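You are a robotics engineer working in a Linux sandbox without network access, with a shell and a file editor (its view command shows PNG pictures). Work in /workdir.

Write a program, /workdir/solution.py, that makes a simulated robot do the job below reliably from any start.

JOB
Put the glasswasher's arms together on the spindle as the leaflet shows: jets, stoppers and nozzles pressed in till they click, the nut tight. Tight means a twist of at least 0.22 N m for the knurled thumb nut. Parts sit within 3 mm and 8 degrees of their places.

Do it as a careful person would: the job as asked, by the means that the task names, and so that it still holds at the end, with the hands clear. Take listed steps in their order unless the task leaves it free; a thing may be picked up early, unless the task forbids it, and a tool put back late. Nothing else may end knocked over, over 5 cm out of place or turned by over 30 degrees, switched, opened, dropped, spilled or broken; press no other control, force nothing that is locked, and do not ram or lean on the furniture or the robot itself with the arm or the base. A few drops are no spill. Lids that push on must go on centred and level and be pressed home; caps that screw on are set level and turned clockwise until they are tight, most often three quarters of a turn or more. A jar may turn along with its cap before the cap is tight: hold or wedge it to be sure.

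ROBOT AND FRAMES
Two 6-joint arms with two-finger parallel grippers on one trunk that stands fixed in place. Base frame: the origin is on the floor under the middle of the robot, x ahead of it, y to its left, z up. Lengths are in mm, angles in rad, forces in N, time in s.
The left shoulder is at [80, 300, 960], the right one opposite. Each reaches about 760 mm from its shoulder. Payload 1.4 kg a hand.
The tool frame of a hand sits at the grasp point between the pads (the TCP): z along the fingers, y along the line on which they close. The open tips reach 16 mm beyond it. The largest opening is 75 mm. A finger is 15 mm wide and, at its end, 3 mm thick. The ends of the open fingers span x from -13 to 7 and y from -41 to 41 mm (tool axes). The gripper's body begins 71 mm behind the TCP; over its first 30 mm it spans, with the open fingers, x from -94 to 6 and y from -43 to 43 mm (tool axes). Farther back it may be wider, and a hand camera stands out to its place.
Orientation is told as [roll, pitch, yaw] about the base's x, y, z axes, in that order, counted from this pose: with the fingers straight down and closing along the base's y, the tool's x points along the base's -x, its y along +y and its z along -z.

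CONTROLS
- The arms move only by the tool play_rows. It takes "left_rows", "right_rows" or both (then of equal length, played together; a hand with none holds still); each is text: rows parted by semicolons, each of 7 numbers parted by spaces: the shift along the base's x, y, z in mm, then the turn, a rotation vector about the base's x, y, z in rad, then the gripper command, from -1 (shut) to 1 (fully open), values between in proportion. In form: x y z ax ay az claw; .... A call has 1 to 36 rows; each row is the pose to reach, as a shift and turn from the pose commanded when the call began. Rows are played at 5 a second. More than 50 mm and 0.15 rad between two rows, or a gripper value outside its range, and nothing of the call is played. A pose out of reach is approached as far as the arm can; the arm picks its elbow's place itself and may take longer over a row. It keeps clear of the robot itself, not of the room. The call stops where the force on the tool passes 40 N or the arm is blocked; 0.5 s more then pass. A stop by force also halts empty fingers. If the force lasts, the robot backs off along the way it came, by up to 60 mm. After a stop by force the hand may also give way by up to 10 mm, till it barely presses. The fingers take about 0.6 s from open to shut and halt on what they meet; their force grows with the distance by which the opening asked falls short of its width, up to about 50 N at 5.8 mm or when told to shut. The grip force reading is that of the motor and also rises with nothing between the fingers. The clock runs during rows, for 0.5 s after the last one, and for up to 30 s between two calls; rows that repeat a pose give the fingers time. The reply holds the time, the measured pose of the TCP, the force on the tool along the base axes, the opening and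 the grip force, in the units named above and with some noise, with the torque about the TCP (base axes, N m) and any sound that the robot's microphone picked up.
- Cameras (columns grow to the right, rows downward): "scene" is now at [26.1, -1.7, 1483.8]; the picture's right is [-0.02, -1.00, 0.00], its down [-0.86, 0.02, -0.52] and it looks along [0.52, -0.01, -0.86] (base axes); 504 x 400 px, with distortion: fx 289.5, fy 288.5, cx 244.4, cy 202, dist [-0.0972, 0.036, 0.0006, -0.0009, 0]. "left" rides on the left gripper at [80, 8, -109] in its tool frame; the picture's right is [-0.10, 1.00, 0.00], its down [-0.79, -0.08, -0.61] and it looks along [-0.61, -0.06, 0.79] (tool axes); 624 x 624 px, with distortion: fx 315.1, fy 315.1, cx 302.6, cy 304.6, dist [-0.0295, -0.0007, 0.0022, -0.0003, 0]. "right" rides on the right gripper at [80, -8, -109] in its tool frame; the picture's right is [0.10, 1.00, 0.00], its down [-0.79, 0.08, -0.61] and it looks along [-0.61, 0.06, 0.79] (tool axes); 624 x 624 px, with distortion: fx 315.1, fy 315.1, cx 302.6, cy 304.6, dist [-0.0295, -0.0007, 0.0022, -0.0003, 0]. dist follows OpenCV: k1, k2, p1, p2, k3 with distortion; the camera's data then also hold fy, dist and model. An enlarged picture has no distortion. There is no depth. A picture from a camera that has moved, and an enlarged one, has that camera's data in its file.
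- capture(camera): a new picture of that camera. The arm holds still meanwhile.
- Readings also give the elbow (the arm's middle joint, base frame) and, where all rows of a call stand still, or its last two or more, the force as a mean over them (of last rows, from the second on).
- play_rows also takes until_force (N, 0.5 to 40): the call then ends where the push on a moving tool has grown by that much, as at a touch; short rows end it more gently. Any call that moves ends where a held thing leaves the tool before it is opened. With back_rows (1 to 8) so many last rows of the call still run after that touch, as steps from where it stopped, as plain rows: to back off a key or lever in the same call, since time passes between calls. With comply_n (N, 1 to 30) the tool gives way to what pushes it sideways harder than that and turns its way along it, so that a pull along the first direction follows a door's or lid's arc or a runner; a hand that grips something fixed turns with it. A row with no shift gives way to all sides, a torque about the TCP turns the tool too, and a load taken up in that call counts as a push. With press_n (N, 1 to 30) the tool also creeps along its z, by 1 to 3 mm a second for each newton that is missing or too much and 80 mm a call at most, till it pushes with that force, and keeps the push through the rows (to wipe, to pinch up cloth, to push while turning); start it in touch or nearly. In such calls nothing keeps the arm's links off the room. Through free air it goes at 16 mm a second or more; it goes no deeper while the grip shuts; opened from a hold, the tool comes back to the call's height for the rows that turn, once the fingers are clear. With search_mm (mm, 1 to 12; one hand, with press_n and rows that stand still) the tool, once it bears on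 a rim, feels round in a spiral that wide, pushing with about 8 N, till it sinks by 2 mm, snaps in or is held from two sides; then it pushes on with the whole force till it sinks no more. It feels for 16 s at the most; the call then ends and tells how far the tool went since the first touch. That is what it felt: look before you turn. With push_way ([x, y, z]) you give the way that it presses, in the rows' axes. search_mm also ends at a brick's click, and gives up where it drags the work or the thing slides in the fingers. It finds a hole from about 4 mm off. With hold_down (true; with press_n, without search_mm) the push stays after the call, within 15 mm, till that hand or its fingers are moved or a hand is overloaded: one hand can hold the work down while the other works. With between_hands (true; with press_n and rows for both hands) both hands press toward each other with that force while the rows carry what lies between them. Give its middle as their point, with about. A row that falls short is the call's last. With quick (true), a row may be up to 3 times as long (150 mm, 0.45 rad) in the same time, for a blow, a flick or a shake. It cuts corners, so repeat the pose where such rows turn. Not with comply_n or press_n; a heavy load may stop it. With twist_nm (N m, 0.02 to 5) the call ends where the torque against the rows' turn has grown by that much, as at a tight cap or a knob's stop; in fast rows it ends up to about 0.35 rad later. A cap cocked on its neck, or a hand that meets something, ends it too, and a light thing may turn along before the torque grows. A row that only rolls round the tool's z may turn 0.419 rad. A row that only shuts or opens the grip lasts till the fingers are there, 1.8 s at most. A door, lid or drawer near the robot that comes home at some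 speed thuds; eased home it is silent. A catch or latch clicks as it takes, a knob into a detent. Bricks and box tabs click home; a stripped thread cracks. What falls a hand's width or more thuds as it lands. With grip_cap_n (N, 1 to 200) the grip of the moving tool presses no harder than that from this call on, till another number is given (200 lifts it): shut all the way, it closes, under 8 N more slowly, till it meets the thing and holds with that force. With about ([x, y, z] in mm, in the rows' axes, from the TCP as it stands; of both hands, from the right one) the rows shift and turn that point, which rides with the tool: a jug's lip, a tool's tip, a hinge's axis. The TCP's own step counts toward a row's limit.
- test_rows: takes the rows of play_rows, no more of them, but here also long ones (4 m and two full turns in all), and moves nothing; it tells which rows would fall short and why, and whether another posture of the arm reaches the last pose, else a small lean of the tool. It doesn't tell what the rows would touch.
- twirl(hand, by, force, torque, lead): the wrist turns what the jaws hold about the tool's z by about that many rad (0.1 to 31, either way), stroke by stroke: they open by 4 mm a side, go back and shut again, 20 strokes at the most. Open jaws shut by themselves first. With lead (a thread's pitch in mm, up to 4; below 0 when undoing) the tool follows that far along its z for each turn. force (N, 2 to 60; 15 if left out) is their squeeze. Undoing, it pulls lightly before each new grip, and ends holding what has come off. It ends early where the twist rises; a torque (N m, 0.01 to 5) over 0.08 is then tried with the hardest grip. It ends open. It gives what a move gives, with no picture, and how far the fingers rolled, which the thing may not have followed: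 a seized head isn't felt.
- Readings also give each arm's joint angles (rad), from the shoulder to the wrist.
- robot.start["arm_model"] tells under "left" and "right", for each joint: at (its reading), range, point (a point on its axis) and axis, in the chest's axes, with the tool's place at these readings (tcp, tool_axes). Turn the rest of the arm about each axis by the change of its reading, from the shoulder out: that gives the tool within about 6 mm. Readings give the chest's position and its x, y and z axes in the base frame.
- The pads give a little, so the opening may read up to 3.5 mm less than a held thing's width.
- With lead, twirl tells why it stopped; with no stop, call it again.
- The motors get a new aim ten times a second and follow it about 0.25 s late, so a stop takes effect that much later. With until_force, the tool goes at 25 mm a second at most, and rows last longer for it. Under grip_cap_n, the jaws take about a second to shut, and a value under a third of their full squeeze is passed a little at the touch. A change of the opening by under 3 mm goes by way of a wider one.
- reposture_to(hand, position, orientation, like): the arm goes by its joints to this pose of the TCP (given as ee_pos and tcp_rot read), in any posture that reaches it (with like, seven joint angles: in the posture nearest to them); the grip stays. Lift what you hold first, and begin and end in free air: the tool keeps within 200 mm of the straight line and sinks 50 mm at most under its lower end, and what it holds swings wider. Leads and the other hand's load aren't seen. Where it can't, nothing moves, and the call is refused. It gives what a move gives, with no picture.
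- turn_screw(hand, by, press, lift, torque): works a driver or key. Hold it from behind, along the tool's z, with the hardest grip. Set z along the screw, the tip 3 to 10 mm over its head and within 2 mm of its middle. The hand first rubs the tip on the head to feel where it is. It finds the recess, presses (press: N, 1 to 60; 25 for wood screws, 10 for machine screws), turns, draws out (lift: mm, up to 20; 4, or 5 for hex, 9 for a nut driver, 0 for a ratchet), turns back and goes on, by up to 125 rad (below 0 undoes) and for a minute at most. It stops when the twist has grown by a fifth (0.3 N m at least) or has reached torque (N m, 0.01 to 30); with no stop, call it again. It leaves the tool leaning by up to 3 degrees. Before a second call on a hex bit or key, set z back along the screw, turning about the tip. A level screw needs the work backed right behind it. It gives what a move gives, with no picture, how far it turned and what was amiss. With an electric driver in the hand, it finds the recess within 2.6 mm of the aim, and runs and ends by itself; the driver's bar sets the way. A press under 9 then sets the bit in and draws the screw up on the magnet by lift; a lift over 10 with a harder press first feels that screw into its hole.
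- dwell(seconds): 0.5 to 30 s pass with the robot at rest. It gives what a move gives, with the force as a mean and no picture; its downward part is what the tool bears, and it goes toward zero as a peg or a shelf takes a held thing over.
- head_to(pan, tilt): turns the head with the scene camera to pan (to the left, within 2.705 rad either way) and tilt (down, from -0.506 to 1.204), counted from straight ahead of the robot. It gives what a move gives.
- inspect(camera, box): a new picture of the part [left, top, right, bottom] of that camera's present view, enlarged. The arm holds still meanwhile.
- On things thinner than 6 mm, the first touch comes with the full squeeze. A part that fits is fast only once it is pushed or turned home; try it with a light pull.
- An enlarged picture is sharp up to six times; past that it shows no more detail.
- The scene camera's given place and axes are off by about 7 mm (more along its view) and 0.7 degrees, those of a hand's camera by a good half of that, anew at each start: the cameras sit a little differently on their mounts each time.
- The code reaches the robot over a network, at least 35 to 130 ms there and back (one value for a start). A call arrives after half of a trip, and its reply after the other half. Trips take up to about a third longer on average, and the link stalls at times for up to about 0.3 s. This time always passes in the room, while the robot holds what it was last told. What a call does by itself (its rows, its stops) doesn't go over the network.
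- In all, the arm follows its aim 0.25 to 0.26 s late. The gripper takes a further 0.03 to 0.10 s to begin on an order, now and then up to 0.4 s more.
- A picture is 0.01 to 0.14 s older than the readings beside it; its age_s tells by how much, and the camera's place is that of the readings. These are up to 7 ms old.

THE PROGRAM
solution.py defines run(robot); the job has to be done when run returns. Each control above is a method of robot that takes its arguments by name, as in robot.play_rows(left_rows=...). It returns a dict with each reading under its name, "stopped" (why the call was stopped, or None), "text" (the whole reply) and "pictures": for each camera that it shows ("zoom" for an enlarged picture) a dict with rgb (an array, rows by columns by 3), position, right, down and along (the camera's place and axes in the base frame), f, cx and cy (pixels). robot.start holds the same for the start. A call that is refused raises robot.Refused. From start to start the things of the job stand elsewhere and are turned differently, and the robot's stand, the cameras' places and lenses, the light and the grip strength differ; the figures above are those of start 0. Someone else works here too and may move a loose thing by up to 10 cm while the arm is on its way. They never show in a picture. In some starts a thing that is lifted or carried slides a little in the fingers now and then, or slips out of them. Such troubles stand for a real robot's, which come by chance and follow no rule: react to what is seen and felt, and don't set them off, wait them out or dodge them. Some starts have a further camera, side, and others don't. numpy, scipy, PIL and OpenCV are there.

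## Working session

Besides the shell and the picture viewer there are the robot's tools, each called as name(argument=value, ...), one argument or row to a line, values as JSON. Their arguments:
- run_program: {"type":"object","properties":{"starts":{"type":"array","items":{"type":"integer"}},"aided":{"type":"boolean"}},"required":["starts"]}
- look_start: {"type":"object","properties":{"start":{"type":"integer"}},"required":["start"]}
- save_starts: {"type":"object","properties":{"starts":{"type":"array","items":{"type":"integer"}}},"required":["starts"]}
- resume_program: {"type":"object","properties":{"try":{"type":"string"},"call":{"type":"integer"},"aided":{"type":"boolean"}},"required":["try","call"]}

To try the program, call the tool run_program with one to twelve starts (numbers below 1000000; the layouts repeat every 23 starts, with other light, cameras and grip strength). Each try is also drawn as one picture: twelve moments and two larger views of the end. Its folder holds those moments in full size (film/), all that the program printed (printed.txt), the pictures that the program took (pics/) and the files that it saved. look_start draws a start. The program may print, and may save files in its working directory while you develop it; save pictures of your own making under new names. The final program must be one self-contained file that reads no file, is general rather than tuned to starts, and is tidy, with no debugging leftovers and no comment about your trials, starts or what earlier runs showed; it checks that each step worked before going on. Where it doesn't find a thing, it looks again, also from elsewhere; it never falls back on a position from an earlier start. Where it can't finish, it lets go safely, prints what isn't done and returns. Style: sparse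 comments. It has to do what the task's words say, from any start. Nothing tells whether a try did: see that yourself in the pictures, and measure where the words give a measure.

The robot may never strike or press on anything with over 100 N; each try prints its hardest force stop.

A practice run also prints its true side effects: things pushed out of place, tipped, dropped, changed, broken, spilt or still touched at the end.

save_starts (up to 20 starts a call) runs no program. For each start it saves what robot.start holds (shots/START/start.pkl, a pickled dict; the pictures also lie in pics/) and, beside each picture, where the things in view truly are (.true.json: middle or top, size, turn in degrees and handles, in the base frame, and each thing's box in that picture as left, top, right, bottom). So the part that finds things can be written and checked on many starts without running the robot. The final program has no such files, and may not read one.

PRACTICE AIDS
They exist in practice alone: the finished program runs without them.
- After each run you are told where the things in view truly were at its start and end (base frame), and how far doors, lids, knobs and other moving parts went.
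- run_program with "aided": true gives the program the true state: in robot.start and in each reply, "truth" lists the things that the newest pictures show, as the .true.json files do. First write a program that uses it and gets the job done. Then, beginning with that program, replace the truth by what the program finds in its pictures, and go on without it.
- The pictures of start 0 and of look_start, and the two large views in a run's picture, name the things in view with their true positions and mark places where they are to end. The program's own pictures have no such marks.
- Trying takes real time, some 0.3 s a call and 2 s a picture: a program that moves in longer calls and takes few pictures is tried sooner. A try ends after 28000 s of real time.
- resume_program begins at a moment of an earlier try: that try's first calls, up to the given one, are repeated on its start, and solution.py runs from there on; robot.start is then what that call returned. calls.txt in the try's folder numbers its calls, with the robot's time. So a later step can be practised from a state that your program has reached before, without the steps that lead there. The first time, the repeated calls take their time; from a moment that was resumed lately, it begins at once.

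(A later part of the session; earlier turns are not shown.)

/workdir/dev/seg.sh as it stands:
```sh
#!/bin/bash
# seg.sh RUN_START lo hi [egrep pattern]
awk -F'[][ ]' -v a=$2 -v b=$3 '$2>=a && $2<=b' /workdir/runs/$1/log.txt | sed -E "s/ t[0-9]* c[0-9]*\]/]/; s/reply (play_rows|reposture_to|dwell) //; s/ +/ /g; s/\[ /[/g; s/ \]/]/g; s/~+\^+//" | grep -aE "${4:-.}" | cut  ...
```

```bash
cd /workdir && cat src/n_job.py
```

```text
class Seat:
    """A place in the assembly. A plug's host is the arm that it goes into."""

    def __init__(self, kind, pose, host=STAND):
        self.kind, self.pose, self.host = kind, pose, host
        self.thing, self.clicked, self.done = None, False, False
        rise = SPINDLE_TOP + 19 - pose[2, 3] + TABLE if host is STAND else 30.
        poses = [pose] if kind.round else [pose, pose @ level((0, 0, 0), np.pi)]
        self.goal = Insertion(kind, poses, rise, 30. * (host is STAND and kind is not NUT))

    def receive(self, thing, pose):
        self.thing, self.clicked, thing.fitted, thing.pose = thing, False, True, pose


def leaflet_steps(stand):
    """The seats of each step, in the leaflet's order."""
    def stacked(kind, height, yaw=0):
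        return [Seat(kind, stand @ level(height * UP, yaw * DEG))]

    def plugs(kind, arm, first):
        return [Seat(kind, arm[0].pose @ level((x, 0, z - kind.stem)), arm[0].kind)
                for x, z in arm[0].kind.sockets[first:first + kind.count]]

    wash, rinse = stacked(WASH, 31.5, 90), stacked(RINSE, 83.5)
    return [stacked(BUSH, 19.5), wash, plugs(BLUE, wash, 0) + plugs(YELLOW, wash, 4), plugs(STOPPER, wash, 6),
            stacked(SLEEVE, 53.5), rinse, stacked(BUSH, 101.5), stacked(NUT, 113.5), plugs(NOZZLE, rinse, 0)]


class Fitting(Handling):
    """Threads rings and arms on the spindle, presses plugs in and screws the nut down."""

    PITCH = 1.5
    THREAD_START = 9.5  # how far over its seat the nut meets the thread
    PLUG_LEAD = 1.2  # a held plug lies that much farther from the camera than it looks
    TRIALS = [(0, 0), (0, 0), (-1.2, 0), (1.2, 0), (-2.4, 0), (2.4, 0), (0, 1), (0, -1)]  # aims: forth and aside

    def aim(self, hand, host, solids, point):
        """Looks at the held thing and a point of its host together.

        Tells how far off this camera sees that point, and whether the thing has moved in the fingers.
        """
        kind = hand.held.kind
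        top = apply(hand.pose @ hand.hold, kind.height * UP)
        picture = hand.zoom((point + top) / 2, norm(top - point) / 2 + 12 if kind.round else 70)
        slid = self.measure_hold(hand, picture)
        seen, share = close_fit(self.sight(picture, host, point), solids, host.pose, vec(1, 1, .7, .002, .002, .004),
                                apply(inverse(host.pose), point), 4. if host.kind is STAND else 1.5)
        shift = apply(seen @ inverse(host.pose), point) - point
        note("aim", share, shift)  #dev
        show("aim", picture, (solids, seen), (kind.solids, picture.tool @ hand.hold), text=f"{share:.2f}")  #dev
        return shift * (share > .3), slid

    def twist(self, hand, pose, angle, force):
        """Turns the held thing from a pose about the upright, bearing down, as far as there is room; tells that angle."""
        others, path, turned = self.scene.without(hand.held), [], 0.
        for part in np.linspace(0, angle, int(abs(angle) / .15) + 2)[1:]:
            tool = moved(pose, rotation=part * UP) @ inverse(hand.hold)
            q = hand.chain.reach(tool, 0.)
            if q is None or hand.clearance(others, tool, hand.opening, q) < .5:
                break
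            path, turned = path + [q], part
        if path:
            hand.follow(path, 45., free=False, push=force)
        note("  twist", turned / DEG, hand.foot - pose[:3, 3], "F", hand.force)  #dev
        return turned

    def entries(self, hand, seat):
        """Gets the held thing's foot past the mouth of its seat, and anew if asked again.

        Yields the seat's pose as the hand finds it, and the height of letting go.
        """
        kind, host = seat.kind, self.scene.of(seat.host)[0]
        pose, drop = self.carry(hand, seat.goal)
        if kind.stem:
            ring = copy(min(host.kind.solids, key=lambda solid: norm(apply(host.pose, solid.centre) - pose[:3, 3])))
            ring.colour = ""
            mouth, solids = kind.stem, [ring]
        else:
            mouth, solids = apply(host.pose, SPINDLE_TOP * UP)[2] - pose[2, 3], STAND.solids[3:5]
        point, shift = pose[:3, 3] + mouth * UP, np.zeros(3)
        ahead = unit(np.cross(hand.pose[:3, 1], UP))
        for forth, aside in self.TRIALS:
            self.poise(hand, moved(pose, shift), mouth)
            shift, slid = self.aim(hand, host, solids, point)
            if slid:
                continue
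            trial = forth * ahead + aside * np.cross(UP, ahead)
            shift += trial - self.PLUG_LEAD * ahead if kind.stem else 2 * trial
            truth(self, hand, seat, shift)  #dev
            target = point + shift + .4 * hand.inward(point)  # the wrist yields outward at a touch
            sunk, turned = moved(pose, target - point + (mouth - 5) * UP), 0.
            hand.line_up(hand.spot, target - UP, .8 if kind.stem or kind is NUT else 1.2)
            hand.swing_by(hand.spot, target[2] - 6 - hand.foot[2], free=False)
            note("  swung", forth, aside, hand.foot - point - shift, "F", hand.force)  #dev
            for means in ("nudge", "push", "twist", None):
                if hand.clicked or target[2] - hand.foot[2] > (2 if kind.stem and not means else 3.5):
                    note("  entered", kind.name, hand.side, hand.pose, forth, aside, means, hand.foot - point - shift)  #dev
                    yield moved(pose, shift, turned * UP), drop
                    break
                if means == "twist" and kind.round:
                    turned = self.twist(hand, sunk, -30 * DEG, 3.)
                elif means:
                    hand.push(sunk @ inverse(hand.hold), (5 if means == "nudge" else 14) / hand.give())
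                    note("  pushed", means, hand.foot - point - shift, "F", hand.force)  #dev
            self.aim(hand, host, solids, point)  #dev
            hand.relax()
            hand.rise(max(target[2] + 7 - hand.foot[2], 5))
        raise Trouble("it does not go in")

    def thread_on(self, hand, seat):
        """Lowers a ring or an arm's hub down the spindle."""
        thing = hand.held
        pose, drop = next(self.entries(hand, seat))
        if hand.foot[2] > pose[2, 3] + drop + 25:
            self.lower(hand, pose, drop + 15, 10., free=False)
        for swivel in vec(-1, 1, -2, 2, 0) * (10 if seat.kind.round else 1.5) * DEG:
            if self.lower(hand, pose, drop - 2, free=False) < 4.5:
                break
            if not swivel:
                raise Trouble("it does not go down")
            if not self.measure_hold(hand):
                self.twist(hand, moved(pose, (hand.foot[2] - pose[2, 3] - 3) * UP), swivel, 2.)
        self.let_go(hand, seat.goal.play, seat.goal.rise - drop - 8, not drop)
        seat.receive(thing, seat.pose)

    def push_till_click(self, hand, tool):
        for force in (5, 9, 14):
            if not hand.clicked:
                hand.push(tool, force)
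                note("  push", force, hand.foot - apply(tool, hand.spot), hand.force)  #dev

    def plug_in(self, hand, seat):
        thing = hand.held
        for pose, _ in self.entries(hand, seat):
            self.push_till_click(hand, pose @ inverse(hand.hold))
            if hand.clicked or hand.foot[2] < pose[2, 3] + .5:
                break
        hand.relax()
        place = np.r_[hand.foot[:2], seat.pose[2, 3]]
        self.let_go(hand, seat.goal.play, seat.goal.rise)
        seat.receive(thing, level(place))
        seat.clicked = hand.clicked

    def protrusion(self, hand, seat):
        """How far a close-up shows a plug above its seat, measured against its arm; None if it shows too little."""
        kind, host, point = seat.kind, self.scene.of(seat.host)[0], apply(seat.pose, seat.kind.stem * UP)
        picture = hand.zoom(point, 34)
        seen, arm_share = close_fit(self.sight(picture, host, point), host.kind.solids, host.pose,
                                    vec(1, 1, .7, .002, .002, .004), apply(inverse(host.pose), point))
        home, view = seen @ inverse(host.pose) @ seat.pose, self.sight(picture, seat.thing, point)
        fits = [fit_pose([view], kind.solids, moved(home, height * UP), vec(.2, .2, 1, .01, .01, .001), (1.5, .8, .6),
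                         kind.centre) for height in (0, 2)]
        pose, share, _ = max(fits, key=lambda fit: fit[1])
        note("protrusion", kind.name, arm_share, share, gap(pose, home)[:3], "clicked", seat.clicked)  #dev
        show("proud", picture, (host.kind.solids, seen), (kind.solids, pose), text=f"{gap(pose, home)[2]:.2f}")  #dev
        truth(self, hand, seat)  #dev
        return gap(pose, home)[2] if min(arm_share, share) > .4 else None

    def press_on(self, seat):
        """Presses on a plug's top with the shut fingertips."""
        hand, tool, tip = self.planner().press(seat.thing)
        note("press on", hand.side, tool)  #dev
        self.push_till_click(hand, moved(self.touch(seat.thing, hand, tool, tip), -1.5 * UP))
        hand.relax()
        hand.rise(25)
        seat.clicked = hand.clicked if hand.clicks else seat.clicked

    def secure(self, seat):
        """Presses on a plug until it has clicked and does not stand proud. A silent one must look home after two presses."""
        for presses in range(4):
            height = self.protrusion(self.active, seat)
            if (presses or height is None or height < 1.4) if seat.clicked else (presses > 1 and height is not None and height < 1):
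                seat.thing.pose, seat.done = seat.pose, True
                return
            if presses < 3:
                self.press_on(seat)
        seat.thing.fitted, seat.thing = False, None
        raise Trouble("it does not click")

    def start_nut(self, hand, seat):
        thing = hand.held
        pose, _ = next(self.entries(hand, seat))
        pose = moved(pose, self.THREAD_START * UP)
        hand.push(pose @ inverse(hand.hold), 3.)
        turned = self.twist(hand, pose, -60 * DEG, 3.)
        hand.weight = 0.
        hand.relax()
        self.let_go(hand, 8, 0)
        seat.receive(thing, moved(seat.pose, (self.THREAD_START + turned / 2 / np.pi * self.PITCH) * UP))

    def nut_tool(self, foot, heading, lean):
        axes = tool_axes(heading, lean)
        return frame(axes, foot + 14 * UP - axes @ pad_point(lean, 8))

    def plan_strokes(self, seat):
        """The hand, lean, and first and last heading of the longest clockwise stroke, and a heading to come down at."""
        others, best = self.scene.without(seat.thing), (0,)
        for hand, lean in product(self.hands, vec(0, 12, 22, 30, 36, 42) * DEG):
            run = []
            for heading in np.arange(200, -201, -5) * DEG:
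                tools = [self.nut_tool(seat.pose[:3, 3] + height * UP, heading, lean) for height in (0, self.THREAD_START, 35)]
                low, high, above = (hand.chain.reach(tool, .06) for tool in tools)
                if low is None or high is None or high[2] < .62 or hand.clearance(others, tools[0], 56, low) < 3:
                    run = []
                    continue
                run = (run if run and np.abs(low - run[-1][1]).max() < .3 else [])[-34:] + [(heading, low, above)]
                inlets = [(q[2], inlet) for inlet, _, q in run if q is not None]
                merit = len(run) + 2 * (hand is self.active) - lean
                if inlets and merit > best[0]:
                    best = merit, hand, lean, run[0][0], heading, max(inlets)[1]
        if best[0] < 5:
            raise Trouble("no room to turn the nut")
        return best[1:]

    def circle_nut(self, hand, foot, lean, start, end):
        """Takes the open fingers round the nut from one heading to another."""
        headings = np.linspace(start, end, int(abs(end - start) / .2) + 2)[1:]
        hand.follow([hand.line(*[self.nut_tool(foot, heading, lean)] * 2)[-1] for heading in headings])

    def stroke(self, hand, axis, span, careful):
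        """Turns the gripped nut clockwise; tells by how much, and whether its twist has risen to tight."""
        start, turned, torques = hand.pose, 0., []
        for end in -np.linspace(0, span, int(span / (12 * DEG)) + 2 if careful else 2)[1:]:
            tools = [level(axis + angle / 2 / np.pi * self.PITCH * UP, angle) @ level(-axis) @ start
                     for angle in np.linspace(turned, end, int((turned - end) / .14) + 2)[1:]]
            path = [q for q in (hand.chain.reach(tool, -.03) for tool in tools) if q is not None]
            if not path or hand.follow(path, 45., free=False, push=2.):
                break
            turned = end
            torques.append(hand.torque[2])
            note("  stroke", end / DEG, "T", hand.torque, "F", hand.force, hand.opening)  #dev
            if torques[-1] > .48:
                return -turned, True
        return -turned, False

    def tighten(self, seat):
        nut, base = seat.thing, seat.pose[:3, 3]
        hand, lean, first, last, inlet = self.plan_strokes(seat)
        note("strokes", hand.side, lean / DEG, first / DEG, last / DEG, inlet / DEG)  #dev
        if hand is not self.active or hand.opening < 2 * NUT.radius + 8 or norm(hand.pose[:3, 3] - nut.middle) > 20:
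            self.active.rise(30)
        self.take_turn(hand)
        hand.set_opening(56)
        height, pinch, hand.width, total = nut.pose[2, 3] - base[2], pad_point(lean, 8), 2 * NUT.radius, 0.
        hand.travel(self.scene.without(nut) if norm(hand.pose[:3, 3] - nut.middle) < 20 else self.scene,
                    self.nut_tool(base + 35 * UP, inlet, lean))
        hand.settle_at(self.nut_tool(base + height * UP, inlet, lean), pinch, 2.5)
        heading = inlet
        while total < 14 * 2 * np.pi:
            self.circle_nut(hand, base + height * UP, lean, heading, first)
            hand.settle_at(self.nut_tool(base + height * UP, first, lean), pinch, 2.5)
            nut.pose = moved(seat.pose, height * UP)
            if self.measure(hand, nut, nut.middle) is False:
                raise Missing(nut)
            height = np.clip(height + .4 * (nut.pose[2, 3] - base[2] - height), 0, self.THREAD_START + 3)
            hand.set_opening(0)
            if not hand.width - 4.5 < hand.opening < hand.width + 2:
                raise Trouble("the nut is not between the fingers")
            turned, tight = self.stroke(hand, base, first - last, height < 3.4 + (first - last) / 2 / np.pi * self.PITCH)
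            height, total = max(height - turned / 2 / np.pi * self.PITCH, 0), total + max(turned, .5)
            note("stroke done", turned / DEG, "height", height, "turns", total / 2 / np.pi, tight)  #dev
            hand.relax()
            hand.set_opening(56)
            heading = first - turned
            if tight and height < 3:
                nut.pose, seat.done = seat.pose, True
                self.circle_nut(hand, base + height * UP, lean, heading, inlet)
                return hand.rise(30)
        raise Trouble("the nut does not get tight")


class Job(Fitting):
    def __init__(self, robot):
        super().__init__(robot)
        self.steps, self.deadlocks = [], 0
        self.setbacks = (Trouble, robot.Refused, np.linalg.LinAlgError)

    @property
    def seats(self):
        return [seat for step in self.steps for seat in step]

    @property
    def due(self):
        """The number of the first step that is not done."""
        return next((k for k, step in enumerate(self.steps) if not all(seat.done for seat in step)), None)

    def future(self, last=None):
        """The scene with the seats filled, up to those of a step or all."""
        seats = [seat for step in self.steps[:last] for seat in step if not seat.thing]
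        return self.scene.plus(*[Thing(seat.kind, seat.pose) for seat in seats])

    def shift(self, thing, goal=None, bold=False):
        """Moves a thing to where it is in nobody's way and can go on to its goal; tells whether there was a way."""
        plan = self.planner(bold).relay(thing, goal, self.spots, self.future())
        note("relay", thing, plan and plan[2].poses[0], plan and plan[0])  #dev
        if plan:
            self.set_down(self.pick(plan[1]), plan[2])
        return bool(plan)

    def dislodge(self, thing, goal=None):
        """Gets a part out of a tight spot with a crooked grip, or else by raking; tells whether there was a way."""
        return self.shift(thing, goal, bold=True) or self.rake(thing)

    def rearrange(self, things, goal):
        """Makes a move possible that is not: by a stopover, by towing, or by clearing its way."""
        for thing in sorted(things, key=lambda thing: not thing.upright):
            if self.shift(thing, goal):
                return
            if not thing.kind.round and (plan := self.planner().tow(thing, goal)):
                return self.tow(*plan)
        if any(self.shift(other) for other in self.planner().blockers(things, goal)[:4]):
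            return
        if not any(self.dislodge(thing, goal) for thing in things):
            self.deadlocks, self.shunned = self.deadlocks + 1, []
            if self.deadlocks > 4:
                raise Hopeless(f"{things[0].kind.name}: no way to get at it")
            raise Missing(things[self.deadlocks % len(things)])

    def clear_way(self, arm, number):
        """Moves one part that this arm would cover or strike; tells whether there was one."""
        later = next((k for k, step in enumerate(self.steps) if k > number and not step[0].kind.round), None)
        future = self.future(later).without(*self.scene.loose(arm.kind))
        ghost = Thing(arm.kind, arm.pose)
        for thing in self.scene.without(*self.scene.of(arm.kind)).loose():
            points = apply(thing.pose, thing.kind.skin)
            nearness = ghost.distance(np.c_[points[:, :2], np.full(len(points), ghost.middle[2])], 150.).min()
            if nearness > 140:
                continue
            trapped = ghost.distance(points).min() < 4 or Planner(self.hands, future).move([thing], None) is None
            if trapped and (self.shift(thing) or self.dislodge(thing)):
                return True
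        return False

    def finish(self, seat):
        """Sees to a thing that is at its seat but not yet known to be home."""
        thing = seat.thing
        if seat.kind is NUT:
            return self.tighten(seat)
        if seat.kind.stem:
            if norm(self.active.pose[:3, 3] - thing.middle) > 70:
                self.look_at(thing)
            return self.secure(seat)
        if not self.shows_there(thing, 3):
            raise Missing(thing)
        thing.pose, seat.done = seat.pose, True

    def advance(self, number):
        """Does the next thing that a step needs."""
        seats = [seat for seat in self.steps[number] if not seat.done]
        for seat in seats:
            if seat.thing:
                return self.finish(seat)
        if not any(self.scene.loose(seat.kind) for seat in seats):
            self.search(lambda: any(self.scene.loose(seat.kind) for seat in seats))
        seats = [seat for seat in seats if self.scene.loose(seat.kind)]
        if not seats:
            raise Hopeless("a part is not to be found")
        if not seats[0].kind.round and self.clear_way(seats[0], number):
            return
        planner = self.planner()
        for seat in seats:
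            things = self.scene.loose(seat.kind)
            stuck = [thing for thing in things if norm(thing.pose[:3, 3] - seat.pose[:3, 3]) < 12]
            if plan := planner.move(stuck or things, seat.goal):
                note("== fit", seat.kind.name, seat.pose[:3, 3], plan[0])  #dev
                hand = self.pick(plan[1])
                if seat.kind.stem:
                    self.plug_in(hand, seat)
                elif seat.kind is NUT:
                    self.start_nut(hand, seat)
                else:
                    self.thread_on(hand, seat)
                return self.shunned.clear()
        self.rearrange(self.scene.loose(seats[0].kind), seats[0].goal)

    def withdraw(self):
        """Takes the hand up out of the work, opening it first if it is empty."""
        hand = self.active
        hand.relax()
        if not hand.held and hand.opening < hand.width + 6:
            hand.set_opening(hand.width + 7)
        threaded = norm((hand.foot - self.stand.middle)[:2]) < 25
        height = TABLE + SPINDLE_TOP + 25 if threaded else self.scene.ground(hand.foot[None])[0] + 60
        hand.rise(max(height - hand.foot[2], 20 * (hand.foot[2] < TABLE + SPINDLE_TOP)))

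    def recover(self, trouble):
        note("!! recover", type(trouble).__name__, *trouble.args)  #dev
        if not isinstance(trouble, Missing):
            self.withdraw()
            return self.put_away(self.active) if self.active.held else None
        thing = trouble.args[0]
        place = thing.middle
        self.scene.things = self.scene.without(thing).things
        for seat in self.seats:
            seat.thing = None if seat.thing is thing else seat.thing
        self.withdraw()
        for seat in self.steps[self.due]:
            if seat.kind is thing.kind and not seat.thing and norm((seat.pose[:3, 3] - place)[:2]) < 12:
                for height in (0, self.THREAD_START, self.THREAD_START / 2) if seat.kind is NUT else (0,):
                    probe = Thing(seat.kind, moved(seat.pose, height * UP))
                    probe.fitted = True
                    if self.shows_there(probe, 5):
                        self.scene.things.append(probe)
                        return seat.receive(probe, probe.pose)
        self.search(lambda: thing.kind not in self.lacking(), np.r_[place[:2], TABLE + 10])

    def heed_pops(self):
        """If a plug was heard to pop out that had not just snapped in, all plugs are to be checked again."""
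        if any(min(accumulate(hand.clicks), default=0) < 0 for hand in self.hands):
            note("!! stray pop")  #dev
            for seat in self.seats:
                seat.clicked, seat.done = False, seat.done and not seat.kind.stem
        for hand in self.hands:
            hand.clicks = []

    def assemble(self):
        if not self.steps:
            self.survey()
            stand = self.stand
            stand.pose = level(np.r_[apply(stand.pose, 40 * UP)[:2], TABLE], yaw_of(stand.pose))
            self.steps = leaflet_steps(stand.pose)
        tries, trouble = [16 + 5 * len(step) for step in self.steps], None
        while self.due is not None:
            tries[self.due] -= 1
            if tries[self.due] < 0:
                raise Hopeless(f"{self.steps[self.due][0].kind.name}: too many tries")
            try:
                keep("step", self)  #dev
                if trouble:
                    self.recover(trouble)
                else:
                    self.advance(self.due)
                trouble = None
            except self.setbacks as error:
                note("!! trouble", repr(error), traceback.format_exc().splitlines()[-4].strip())  #dev
                trouble = error
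            self.heed_pops()

    def stand_back(self):
        """Puts down what is still held and takes both hands out of the way."""
        for _ in range(3):
            try:
                if self.active.held:
                    self.withdraw()
                    self.put_away(self.active)
                for hand in (self.active, *self.hands):
                    self.park(hand)
                return
            except self.setbacks:
                if not self.active.held:
                    self.active.set_opening(75)
                self.active.rise(60)


def run(robot):
    job = Job(robot)
    try:
        job.assemble()
    except (Hopeless, *job.setbacks) as reason:
        print("Stopped:", reason)
    job.stand_back()
    left = [seat.kind.name for seat in job.seats if not seat.done]
    print("Not fitted: " + (", ".join(left) or "any part") if left or not job.steps else "All parts are fitted and the nut is tight.")
```

```bash
cd /workdir && dev/seg.sh 043_start51 575 700 | cut -c1-220
```

```text
[577] other 0.65 0.64
[577] measure nut@[311.3 -12.9 757.6] yaw148.7 tilt89.6 0.65 [3.16 -0.21 -0.43] [-0.23 -0.19 3.47] True
[579] other 0.65 0.66
[579] measure nut@[314.5 -13.1 757.2] yaw164.0 tilt89.8 0.65 [-0.13 -0.4 -0.13] [0.4 -0.12 0.12] True
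[580] stage 0.55 [-0.43 -0.07 -0.9]
[581] stage 0.20 [-0.35 -0.01 0.43]
[582] stage 0 [0.96 -0.71 0.86]
[583] at grasp [-0.53 0.37 -0.57] [-0.15 0.15 -0.22]
[584] measure nut@[314.3 -13.5 757.1] yaw125.7 tilt89.4 0.76 [0.51 -0.27 -0.08] [-0.81 -0.23 0.49] True
[585] closed 33.40 57.20 width 35.60
[587] hold nut 0.71 [1.35 -0.27 -0.18] [-0.07 0.03 -0.3]
[587] carry T[296.6 52.3 762.] h-105 l-37 drop 0.00
[589] hold nut 0.67 [0.24 -0.53 -0.11] [-1.15 0.52 -0.04]
[590] lower 8.00 [0.91 -1.56 9.1] [-0.27 0.06 -0.46] F [-1.53 3.28 0.37]
[591] lower -1.50 [1.28 -2.01 0.57] [-0.57 -0.08 -0.5] F [-1.14 2.4 0.56]
[595] other 0.66 0.65
[595] measure nut@[300. 60. 740.] yaw0.0 tilt0.0 0.66 [0.89 -1.02 -0.82] [0. 0.02 -0.] True
[595] == fit nut [493.68 -203.14 853.5] 0.12
[595] grip right nut@[300.9 59. 739.2] yaw-0.0 tilt0.0 T[298.9 55.4 762.8] h60 l12 open 49.60 lift [0. 0. 40.] False
[601] other 0.65 0.63
[601] measure nut@[300.9 59. 739.2] yaw-0.0 tilt0.0 0.65 [-1.65 -0.54 -0.65] [0.2 -0.1 0.] True
[604] other 0.67 0.67
[604] measure nut@[299.2 58.4 738.5] yaw-0.0 tilt0.2 0.67 [0.6 0.59 0.21] [0.2 -0.13 0.] True
[605] stage 0.55 [0.23 0.66 1.28]
[606] stage 0.20 [0.01 0.1 0.05]
[607] stage 0 [0.06 0.13 -0.27]
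[607] at grasp [0.06 0.13 -0.27] [0.29 0.23 -0.16]
[608] other 0.58 0.58
[608] measure nut@[299.8 59. 738.7] yaw-0.0 tilt0.4 0.58 [-0.43 -0.85 -0.78] [0.2 -0.06 -0.] True
[609] closed 34.50 56.90 width 35.60
[611] wider 0.59 0.58
[611] hold nut 0.59 [-0.44 0.35 -0.19] [0.95 -0.19 -0.05]
[611] carry T[491. -204.4 877.5] h15 l11 drop 0.00
[613] wider 0.57 0.57
[613] hold nut 0.57 [0.45 0. 0.35] [-0.06 -0.33 0.02]
[614] lower 30.50 [0.47 1.29 31.71] [-0.48 -0.59 0.62] F [-0.45 -0.55 -0.03]
[615] lower 23.50 [0.5 0.46 23.96] [-0.55 -0.26 0.52] F [0.84 0.55 0.13]
[616] wider 0.59 0.59
[616] hold nut 0.59 [0.13 0.02 -0.33] [-0.13 0.08 -0.02]
[616] aim 1.00 [0.02 -0.05 -0.]
[616] line_up [-0.33 0. 0.97] height 8.13
[617] line_up [-0.33 0. 0.67] height 7.81
[618] swung 0 0 [0.01 0.34 -1.] F [-0.7 0.2 0.4]
[619] pushed nudge [-0.95 -0.42 -8.57] F [4.15 1.02 -0.77]
[619] entered nut right T[489.6 -204.6 885.5] h15 l10 0 0 push [-0.95 -0.42 -8.57]
[621] twist -60.00 [-0.56 0.92 -6.7] F [-2.49 -0.2 -1.13]
[623] strokes right 0.00 135.00 -35.00 135.00
[629] measure nut@[493.7 -203.1 862.8] yaw-0.1 tilt0.0 0.71 [1.42 -2.19 -8.47] [-0.91 -1.12 0.] True
[630] !! trouble Trouble('the nut is not between the fingers') 
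[630] !! recover Trouble the nut is not between the fingers
[633] strokes right 0.00 135.00 -35.00 135.00
[639] measure nut@[493.7 -203.1 854.3] yaw-0.1 tilt0.0 0.73 [0.13 -1.46 -2.66] [-0.48 -0.99 -0.] True
[641] stroke -11.33 T [-0.04 0.07 0.05] F [-1.66 -1.09 1.63] 34.20
[642] stroke -22.67 T [0.06 0.08 0.04] F [-3.32 -1.23 1.48] 34.20
[643] stroke -34.00 T [0.02 0.01 0.05] F [-3.44 -1.02 1.7] 34.20
[644] stroke -45.33 T [0. 0.11 0.04] F [-2.02 -0.19 2.45] 34.20
[645] stroke -56.67 T [0.02 0.08 0.04] F [-3.45 -0.17 2.11] 34.20
[646] stroke -68.00 T [-0.01 0.07 0.08] F [-3.71 -0.72 1.22] 34.20
[647] stroke -79.33 T [0.03 0.06 0.04] F [-4.31 -0.85 1.12] 34.20
[648] stroke -90.67 T [0.02 0.09 0.02] F [-3.96 -0.21 0.64] 34.20
[649] stroke -102.00 T [0.01 0.09 0.03] F [-2.58 -0.18 2.71] 34.20
[650] stroke -113.33 T [0.05 0.06 0.02] F [-2.29 -0.05 2.36] 34.20
[651] stroke -124.67 T [0.03 0.06 0.06] F [-3.14 -0.84 1.7] 34.20
[652] stroke -136.00 T [0.01 0.04 0.06] F [5.57 1.47 2.2] 34.20
[653] stroke -147.33 T [0.05 0.02 0.02] F [4.02 1.11 2.85] 34.20
[654] stroke -158.67 T [-0.06 0.03 0.04] F [4.26 0.89 2.5] 34.20
[655] stroke -170.00 T [0.02 0.08 0.03] F [4.92 0.6 2.7] 34.20
[655] stroke done 170.00 height 0 turns 0.47 False
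[659] measure nut@[493.7 -203.1 853.5] yaw-0.1 tilt0.0 0.73 [-0.1 -1.19 -2.07] [-0.46 -0.55 -0.] True
[661] stroke -11.33 T [-0.02 0.03 0.] F [-3.34 -1.46 1.23] 33.50
[662] stroke -22.67 T [0.01 0.04 0.01] F [-3.59 -1.84 1.5] 33.50
[663] stroke -34.00 T [0.03 0.02 0.01] F [-4.22 -0.91 1.56] 33.50
[664] stroke -45.33 T [-0.01 0.06 0.03] F [-3.06 -0.6 1.45] 33.50
[665] stroke -56.67 T [-0.01 0.06 0.05] F [-3.29 -0.68 1.52] 33.50
[666] stroke -68.00 T [0.02 0. 0.02] F [-3.47 -0.44 1.26] 33.50
[667] stroke -79.33 T [-0.03 0.05 0.06] F [-3.82 -0.46 1.35] 33.50
[668] stroke -90.67 T [-0.02 0.03 0.05] F [-4.62 -0.76 1.06] 33.50
[669] stroke -102.00 T [0.03 0.08 0.06] F [-2.43 0.01 2.81] 33.50
[670] stroke -113.33 T [0.01 0.07 0.05] F [-1.4 0.26 2.88] 33.50
[671] stroke -124.67 T [0.02 0.03 0.02] F [-1.36 0.47 2.69] 33.50
[672] stroke -136.00 T [0.01 0.04 0.04] F [3.8 1.5 2.36] 33.50
[673] stroke -147.33 T [0. 0.01 0.06] F [3.98 1.02 2.04] 33.50
[674] stroke -158.67 T [0.05 0.01 0.06] F [2.05 0.52 0.19] 33.50
[675] stroke -170.00 T [-0.02 0.08 0.04] F [4.78 1.16 2.48] 33.50
[675] stroke done 170.00 height 0 turns 0.94 False
[679] measure nut@[493.7 -203.1 853.5] yaw-0.1 tilt0.0 0.74 [-0.03 -1.28 -2.05] [-0.7 -0.58 -0.] True
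[681] stroke -11.33 T [0.05 0.03 0.05] F [-3.16 -1.82 1.39] 34.40
[682] stroke -22.67 T [0.03 -0.04 0.04] F [-3.53 -1.16 1.04] 34.40
[683] stroke -34.00 T [0.01 -0.05 0.05] F [-4.05 -0.71 1.5] 34.40
[684] stroke -45.33 T [0.02 -0.06 0.05] F [-4.91 -1.05 1.44] 34.40
[685] stroke -56.67 T [0.02 0.07 0.05] F [-3.62 -0.76 1.52] 34.40
[686] stroke -68.00 T [0. 0.08 0.] F [-3.63 -0.55 1.22] 34.40
[687] stroke -79.33 T [0.03 0.01 0.02] F [-4.36 -0.88 1.18] 34.40
[688] stroke -90.67 T [0. 0.05 0.02] F [-3.34 -0.11 1.81] 34.40
[689] stroke -102.00 T [-0.01 0.07 0.04] F [-2.55 -0.36 2.22] 34.40
[690] stroke -113.33 T [0.02 0.01 0.02] F [-4.78 -0.85 0.96] 34.40
[691] stroke -124.67 T [0.01 -0.02 0.04] F [-2.9 -0.42 0.36] 34.40
[692] stroke -136.00 T [0.06 0.02 0.04] F [3.21 0.76 1.49] 34.40
[693] stroke -147.33 T [-0.03 0.08 0.05] F [4.82 1.08 2.68] 34.40
[694] stroke -158.67 T [-0.03 0.02 0.01] F [3.59 1.08 2.22] 34.40
[695] stroke -170.00 T [-0.02 -0.02 0.03] F [3.89 1. 1.68] 34.40
[695] stroke done 170.00 height 0 turns 1.42 False
[699] measure nut@[493.7 -203.1 853.5] yaw-0.1 tilt0.0 0.73 [0.48 -1.52 -2.07] [-0.45 -0.95 -0.] True
```

```bash
cd /workdir && cat src/d_models.py && grep -an "nut" runs/043_start51/log.txt | head -30 | cut -c1-220
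```

```text
@lru_cache(64)
def gripper_at(opening):
    waist = [(6, 0, -10.5), (6, 8.1, -10.5), (-24, 0, -10.5), (-32, 5.5, -10.5)]
    tip = [(6, 0, 16), (6, 2.8, 16.4), (-5.3, 0, 16), (-9, 2.8, 15.5), (-18, 0, 1), *waist]
    blade = [(6, 0, -52), (6, 25, -52), (-50, 0, -52), (-94, 22, -52), (-62, 12, -32), *waist]
    root = [(x, y, z) for x in (-94, 6) for y in (3, 26) for z in (-50, -69)]
    solids = [Solid((np.array(piece) + [0, opening / 2, 0]) * [1, side, 1], "black")
              for piece in (tip, blade, root) for side in (-1, 1)]
    camera = box((-12, 12), (-20, 20), (-12, 12), None).points @ turn([0, 37.7 * DEG, 0]) + [87, 0, -118.5]
    return solids + [box((-94, 7), (-43, 43), (-61, -88), None), box((-94, -70), (-43, 43), (-88, -110), None),
                     lathe([(30, -88), (30, -185)], None, x=-44), box((-20, 85), (-12, 12), (-116, -129), None),
                     Solid(camera, None)]


def gripper(opening):
    """The gripper's pieces in the tool frame: fingertips, blades, roots, body, and last the camera."""
    return gripper_at(round(opening * 5) / 5)


@lru_cache(1)
def gripper_skin():
    """Points on the shut gripper, the way each moves as it opens, and the berth each is given."""
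    pieces = zip(gripper(0), [2.5] * 2 + [7] * 2 + [11] * 7, [-1, 1] * 3 + [0] * 5)
    skins = [(solid.skin(spacing), way) for solid, spacing, way in pieces]
    points = np.vstack([skin for skin, _ in skins])
    ways = np.concatenate([np.full(len(skin), way) for skin, way in skins])
    return points, ways[:, None] * vec(0, .5, 0), np.clip((4 - points[:, 2]) / 15, 0, 4)


class Kind:
    """A kind of thing. Its frame stands on its foot; a long thing lies along x."""

    def __init__(self, name, colour, solids, count=1, waist=None, stem=0., sockets=(), weight=0.):
        self.name, self.colour, self.solids, self.count, self.weight = name, colour, solids, count, weight
        self.waist, self.stem, self.sockets = waist, stem, sockets  # waist: the heights fit to be gripped
        points = np.vstack([solid.points for solid in solids])
        self.height, self.radius = points[:, 2].max(), norm(points[:, :2]).max()
        self.centre, self.half = (points.max(0) + points.min(0)) / 2, np.ptp(points, axis=0) / 2
        self.round = self.radius < 20

    @cached_property
    def skin(self):
        return np.vstack([solid.skin(4 if self.round else 7) for solid in self.solids])


def plug(name, colour, count, stem, shoulder, profile):
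    peg = lathe([(stem - .7, 0), (stem, .7), (stem, shoulder + .4)], colour)
    body = lathe([(profile[0][0] - .6, shoulder), (profile[0][0], shoulder + .6), *profile], colour)
    return Kind(name, colour, [peg, body], count, (shoulder + .6, profile[0][1]), shoulder)


def wash_arm():
    sockets = [(side * x, 26.) for x in (50, 83, 116, 149) for side in (-1, 1)]
    rings = [disc(11.2, 17.4, z, "grey", x, 6.7, 1.2) if abs(x) > 140 else disc(9.5, 17.4, z, "grey", x, 4.95, 1.2)
             for x, z in sockets]
    return Kind("wash arm", "grey", [bar([(139, 17), (167, 12)], 0, 18, 3, "grey"),
                                     disc(22, 0, 22, "grey", bore=6.6), *rings],
                waist=(1, 17), sockets=sockets, weight=1.2)


def rinse_arm():
    sockets = [(side * x, 23.) for x in (60.5, 116) for side in (-1, 1)]
    rings = [disc(7, 15.4, z, "", x, 4) for x, z in sockets]
    return Kind("rinse arm", "grey", [bar([(135, 6.7)], 2, 16, 1, ""), disc(17, 0, 18, "", bore=6.7), *rings],
                waist=(3, 15), sockets=sockets, weight=1.8)


def stand():
    solids = [bar([(30, 150)], 0, 5, 1.5, "grey"), bar([(115, 30)], 0, 5, 1.5, "grey"), disc(22, 4, 19.5, ""),
              lathe([(6, 19), (6, 110.5)], ""), lathe([(4.95, 110), (4.95, 128), (3.8, 130)], "")]
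    for order, at, half, seat in (([1, 0, 2], 133, 22.7, 30.5), ([0, 1, 2], 88, 12.75, 85.8)):
        horn = [(half, seat), (half - 4.8, seat), (half - 4.8, seat + 5.5), (half - 1.5, seat + 11), (half, seat + 11)]
        block = [(y, z) for y in (-half, half) for z in (5, seat)]
        for outline in (block, horn, [(-y, z) for y, z in horn]):
            solids += [Solid(np.array([(side * at + x, y, z) for x in (-4.8, 4.8) for y, z in outline])[:, order], "black")
                       for side in (-1, 1)]
    bolts = [lathe([(5, 4), (5, 8)], None, x, y) for x, y in ((55, 0), (-55, 0), (0, 70), (0, -70))]
    return Kind("stand", "grey", solids + bolts)


BLUE = plug("blue jet", "blue", 4, 4.7, 6.6, [(8, 17), (5, 21.1)])
YELLOW = plug("yellow jet", "yellow", 2, 4.7, 6.6, [(8, 17), (5, 21.1)])
NOZZLE = plug("nozzle", "red", 4, 3.65, 6, [(7, 16.2), (3.6, 21)])
STOPPER = plug("stopper", "black", 2, 6.45, 7, [(10.45, 17.2), (9, 18.8)])
BUSH = Kind("bush", "white", [disc(16, 0, 12, "white", bore=6.5)], 2, (.6, 11.4))
SLEEVE = Kind("sleeve", "green", [disc(12.5, 0, 30, "green", bore=6.5)], 1, (.6, 29.4))
NUT = Kind("nut", "grey", [disc(17.8, 4.3, 18, "", bore=5.1, chamfer=.8, bevel=.8), lathe([(12, 0), (12, 4.5)], None)],
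           1, (5, 17.4), weight=1.3)
WASH, RINSE, STAND = wash_arm(), rinse_arm(), stand()
RACK = Kind("rack", "white", [box((-80, 80), (-100, 100), (1.5, 20), "grey")])
LEAFLET = Kind("leaflet", "white", [box((0, 4), (-212, 212), (0, 300), "grey")])
LEAFLET_LEAN = frame(turn([0, 30 * DEG, 0]))
PLATFORM = Kind("platform", None, [box((-300, 175), (-440, 440), (0, 865), None)])
SPINDLE_TOP = 130.
FIXTURES = [STAND, RACK, LEAFLET]
PARTS = [WASH, RINSE, BLUE, YELLOW, NOZZLE, SLEEVE, BUSH, NUT, STOPPER]


def flipped(kind, pose):
    return pose @ frame(turn([np.pi, 0, 0]), kind.height * UP)


def resting(kind, place, yaw, pitch=0., roll=0.):
    """The pose of a thing thus turned whose middle is over a place and whose lowest point is level with it."""
    axes = turn(yaw * UP) @ turn([0, pitch, 0]) @ turn([roll, 0, 0])
    return frame(axes, place - np.r_[(axes @ kind.centre)[:2], (kind.skin @ axes[2]).min()])
22:[56 t96 c61] found nut@[ 642.8 -311.6  740.3] yaw0.0 tilt0.1 0.74
25:[56 t96 c64] second find nut@[ 642.8 -311.6  740.3] yaw0.0 tilt0.1 0.74 stopper@[ 551.5 -285.4  739.7] yaw0.0 tilt0.0 0.83 stopper@[ 429.4 -282.3  739.7] yaw0.0 tilt0.0 0.80 22
376:[459 t975 c1393] moved nut@[ 642.8 -311.6  740.3] yaw0.0 tilt0.1 to nut@[ 646.6 -316.8  757.8] yaw-50.7 tilt90.5 0.62
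429:[510 t1086 c1447] relay nut@[ 646.6 -316.8  757.8] yaw-50.7 tilt90.5 T[369.   30.  757.8] h180 l90 5.19
430:[510 t1086 c1447] grip right nut@[ 646.6 -316.8  757.8] yaw-50.7 tilt90.5 T[ 635.5 -315.8  768. ] h48 l38 open 32.00 lift [ 0.  0. 40.] False
432:[513 t1122 c1449] measure nut@[ 646.6 -316.8  757.8] yaw-50.7 tilt90.5 0.50 [-3.77 -4.84 -0.35] [ -4.45  -1.9  -21.03] True
435:[515 t1127 c1473] relay nut@[ 642.8 -321.7  757.5] yaw-76.8 tilt95.2 T[369.   30.  757.8] h180 l90 6.20
436:[515 t1127 c1473] grip right nut@[ 642.8 -321.7  757.5] yaw-76.8 tilt95.2 T[ 634.8 -315.7  767.7] h27 l22 open 32.00 lift [ 0.  0. 40.] False
438:[518 t1155 c1474] measure nut@[ 642.8 -321.7  757.5] yaw-76.8 tilt95.2 0.52 [-4.46 -2.24  0.03] [ -0.45  -0.04 -43.4 ] True
441:[520 t1159 c1502] relay nut@[ 638.4 -323.9  757.5] yaw-119.2 tilt95.6 T[369.   30.  757.8] h180 l90 5.64
442:[520 t1159 c1502] grip right nut@[ 638.4 -323.9  757.5] yaw-119.2 tilt95.6 T[ 636.6 -314.1  767.7] h-16 l22 open 32.00 lift [ 0.  0. 40.] False
444:[523 t1191 c1504] measure nut@[ 638.4 -323.9  757.5] yaw-119.2 tilt95.6 0.52 [-7.42  6.57 -0.53] [ -2.97   3.43 -40.75] True
447:[525 t1196 c1525] relay nut@[ 630.9 -317.4  757. ] yaw-159.8 tilt100.0 T[300.   -9.  757.8] h90 l90 8.48
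448:[525 t1196 c1525] grip right nut@[ 630.9 -317.4  757. ] yaw-159.8 tilt100.0 T[ 634.9 -314.7  765.9] h33 l30 open 49.60 lift [ 0.  0. 40.] False
450:[528 t1222 c1527] measure nut@[ 630.9 -317.4  757. ] yaw-159.8 tilt100.0 0.64 [-2.12 -2.11 -3.31] [ 4.32 -7.43 -1.33] True
452:[530 t1226 c1528] measure nut@[ 628.8 -319.5  753.6] yaw157.7 tilt91.4 0.60 [ 0.17  0.1  -0.83] [ 2.05 -3.75 -0.22] True
458:[536 t1237 c1530] measure nut@[ 629.  -319.4  752.8] yaw62.3 tilt87.1 0.58 [ 0.7   0.85 -0.44] [ 1.91 -2.27 -0.62] True
460:[539 t1242 c1530] hold nut 0.67 [-0.11  0.18  0.67] [ 1.2  -1.98  0.31]
463:[541 t1251 c1533] hold nut 0.71 [-0.28 -1.27 -2.73] [32.94 -2.72  0.44]
465:[543 t1255 c1533] hold nut 0.77 [-0.13 -0.22  0.15] [2.08 0.   0.01]
469:[549 t1265 c1544] measure nut@[300.   -9.  757.8] yaw90.0 tilt90.0 0.77 [-1.31 -2.7   0.6 ] [-69.28 -69.26  69.31] True
470:[549 t1265 c1584] relay nut@[298.7 -11.7 758.4] yaw0.0 tilt180.0 T[300.   -9.  757.8] h90 l90 5.53
471:[549 t1265 c1584] grip right nut@[298.7 -11.7 758.4] yaw0.0 tilt180.0 T[297.6 -11.4 759.9] h-15 l-33 open 49.60 lift [ 0.  0. 40.] False
473:[552 t1300 c1586] measure nut@[298.7 -11.7 758.4] yaw0.0 tilt180.0 0.67 [ 2.   -1.53  0.53] [ 0.02  0.01 -0.  ] True
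475:[554 t1304 c1588] measure nut@[300.7 -13.2 758.9] yaw-0.0 tilt180.0 0.68 [-0.21 -0.27  0.42] [ 0.01 -0.   -0.  ] True
480:[560 t1315 c1588] measure nut@[300.5 -13.5 759.4] yaw-0.0 tilt180.0 0.81 [0.19 0.41 0.13] [-0.01 -0.01  0.  ] True
482:[563 t1320 c1588] hold nut 0.85 [-0.19  0.23  0.18] [-0.26 -0.77 -0.01]
484:[565 t1326 c1589] hold nut 0.86 [-1.04 -0.13  0.62] [ 0.07 -0.25 -0.25]
488:[571 t1336 c1590] measure nut@[300.   -9.  757.8] yaw90.0 tilt90.0 0.74 [11.31 -3.9  -0.15] [ 0.41  0.69 -1.02] True
489:[571 t1336 c1599] relay nut@[311.3 -12.9 757.6] yaw148.7 tilt89.6 T[300.  60. 740.] h-0 l-180 3.17
```

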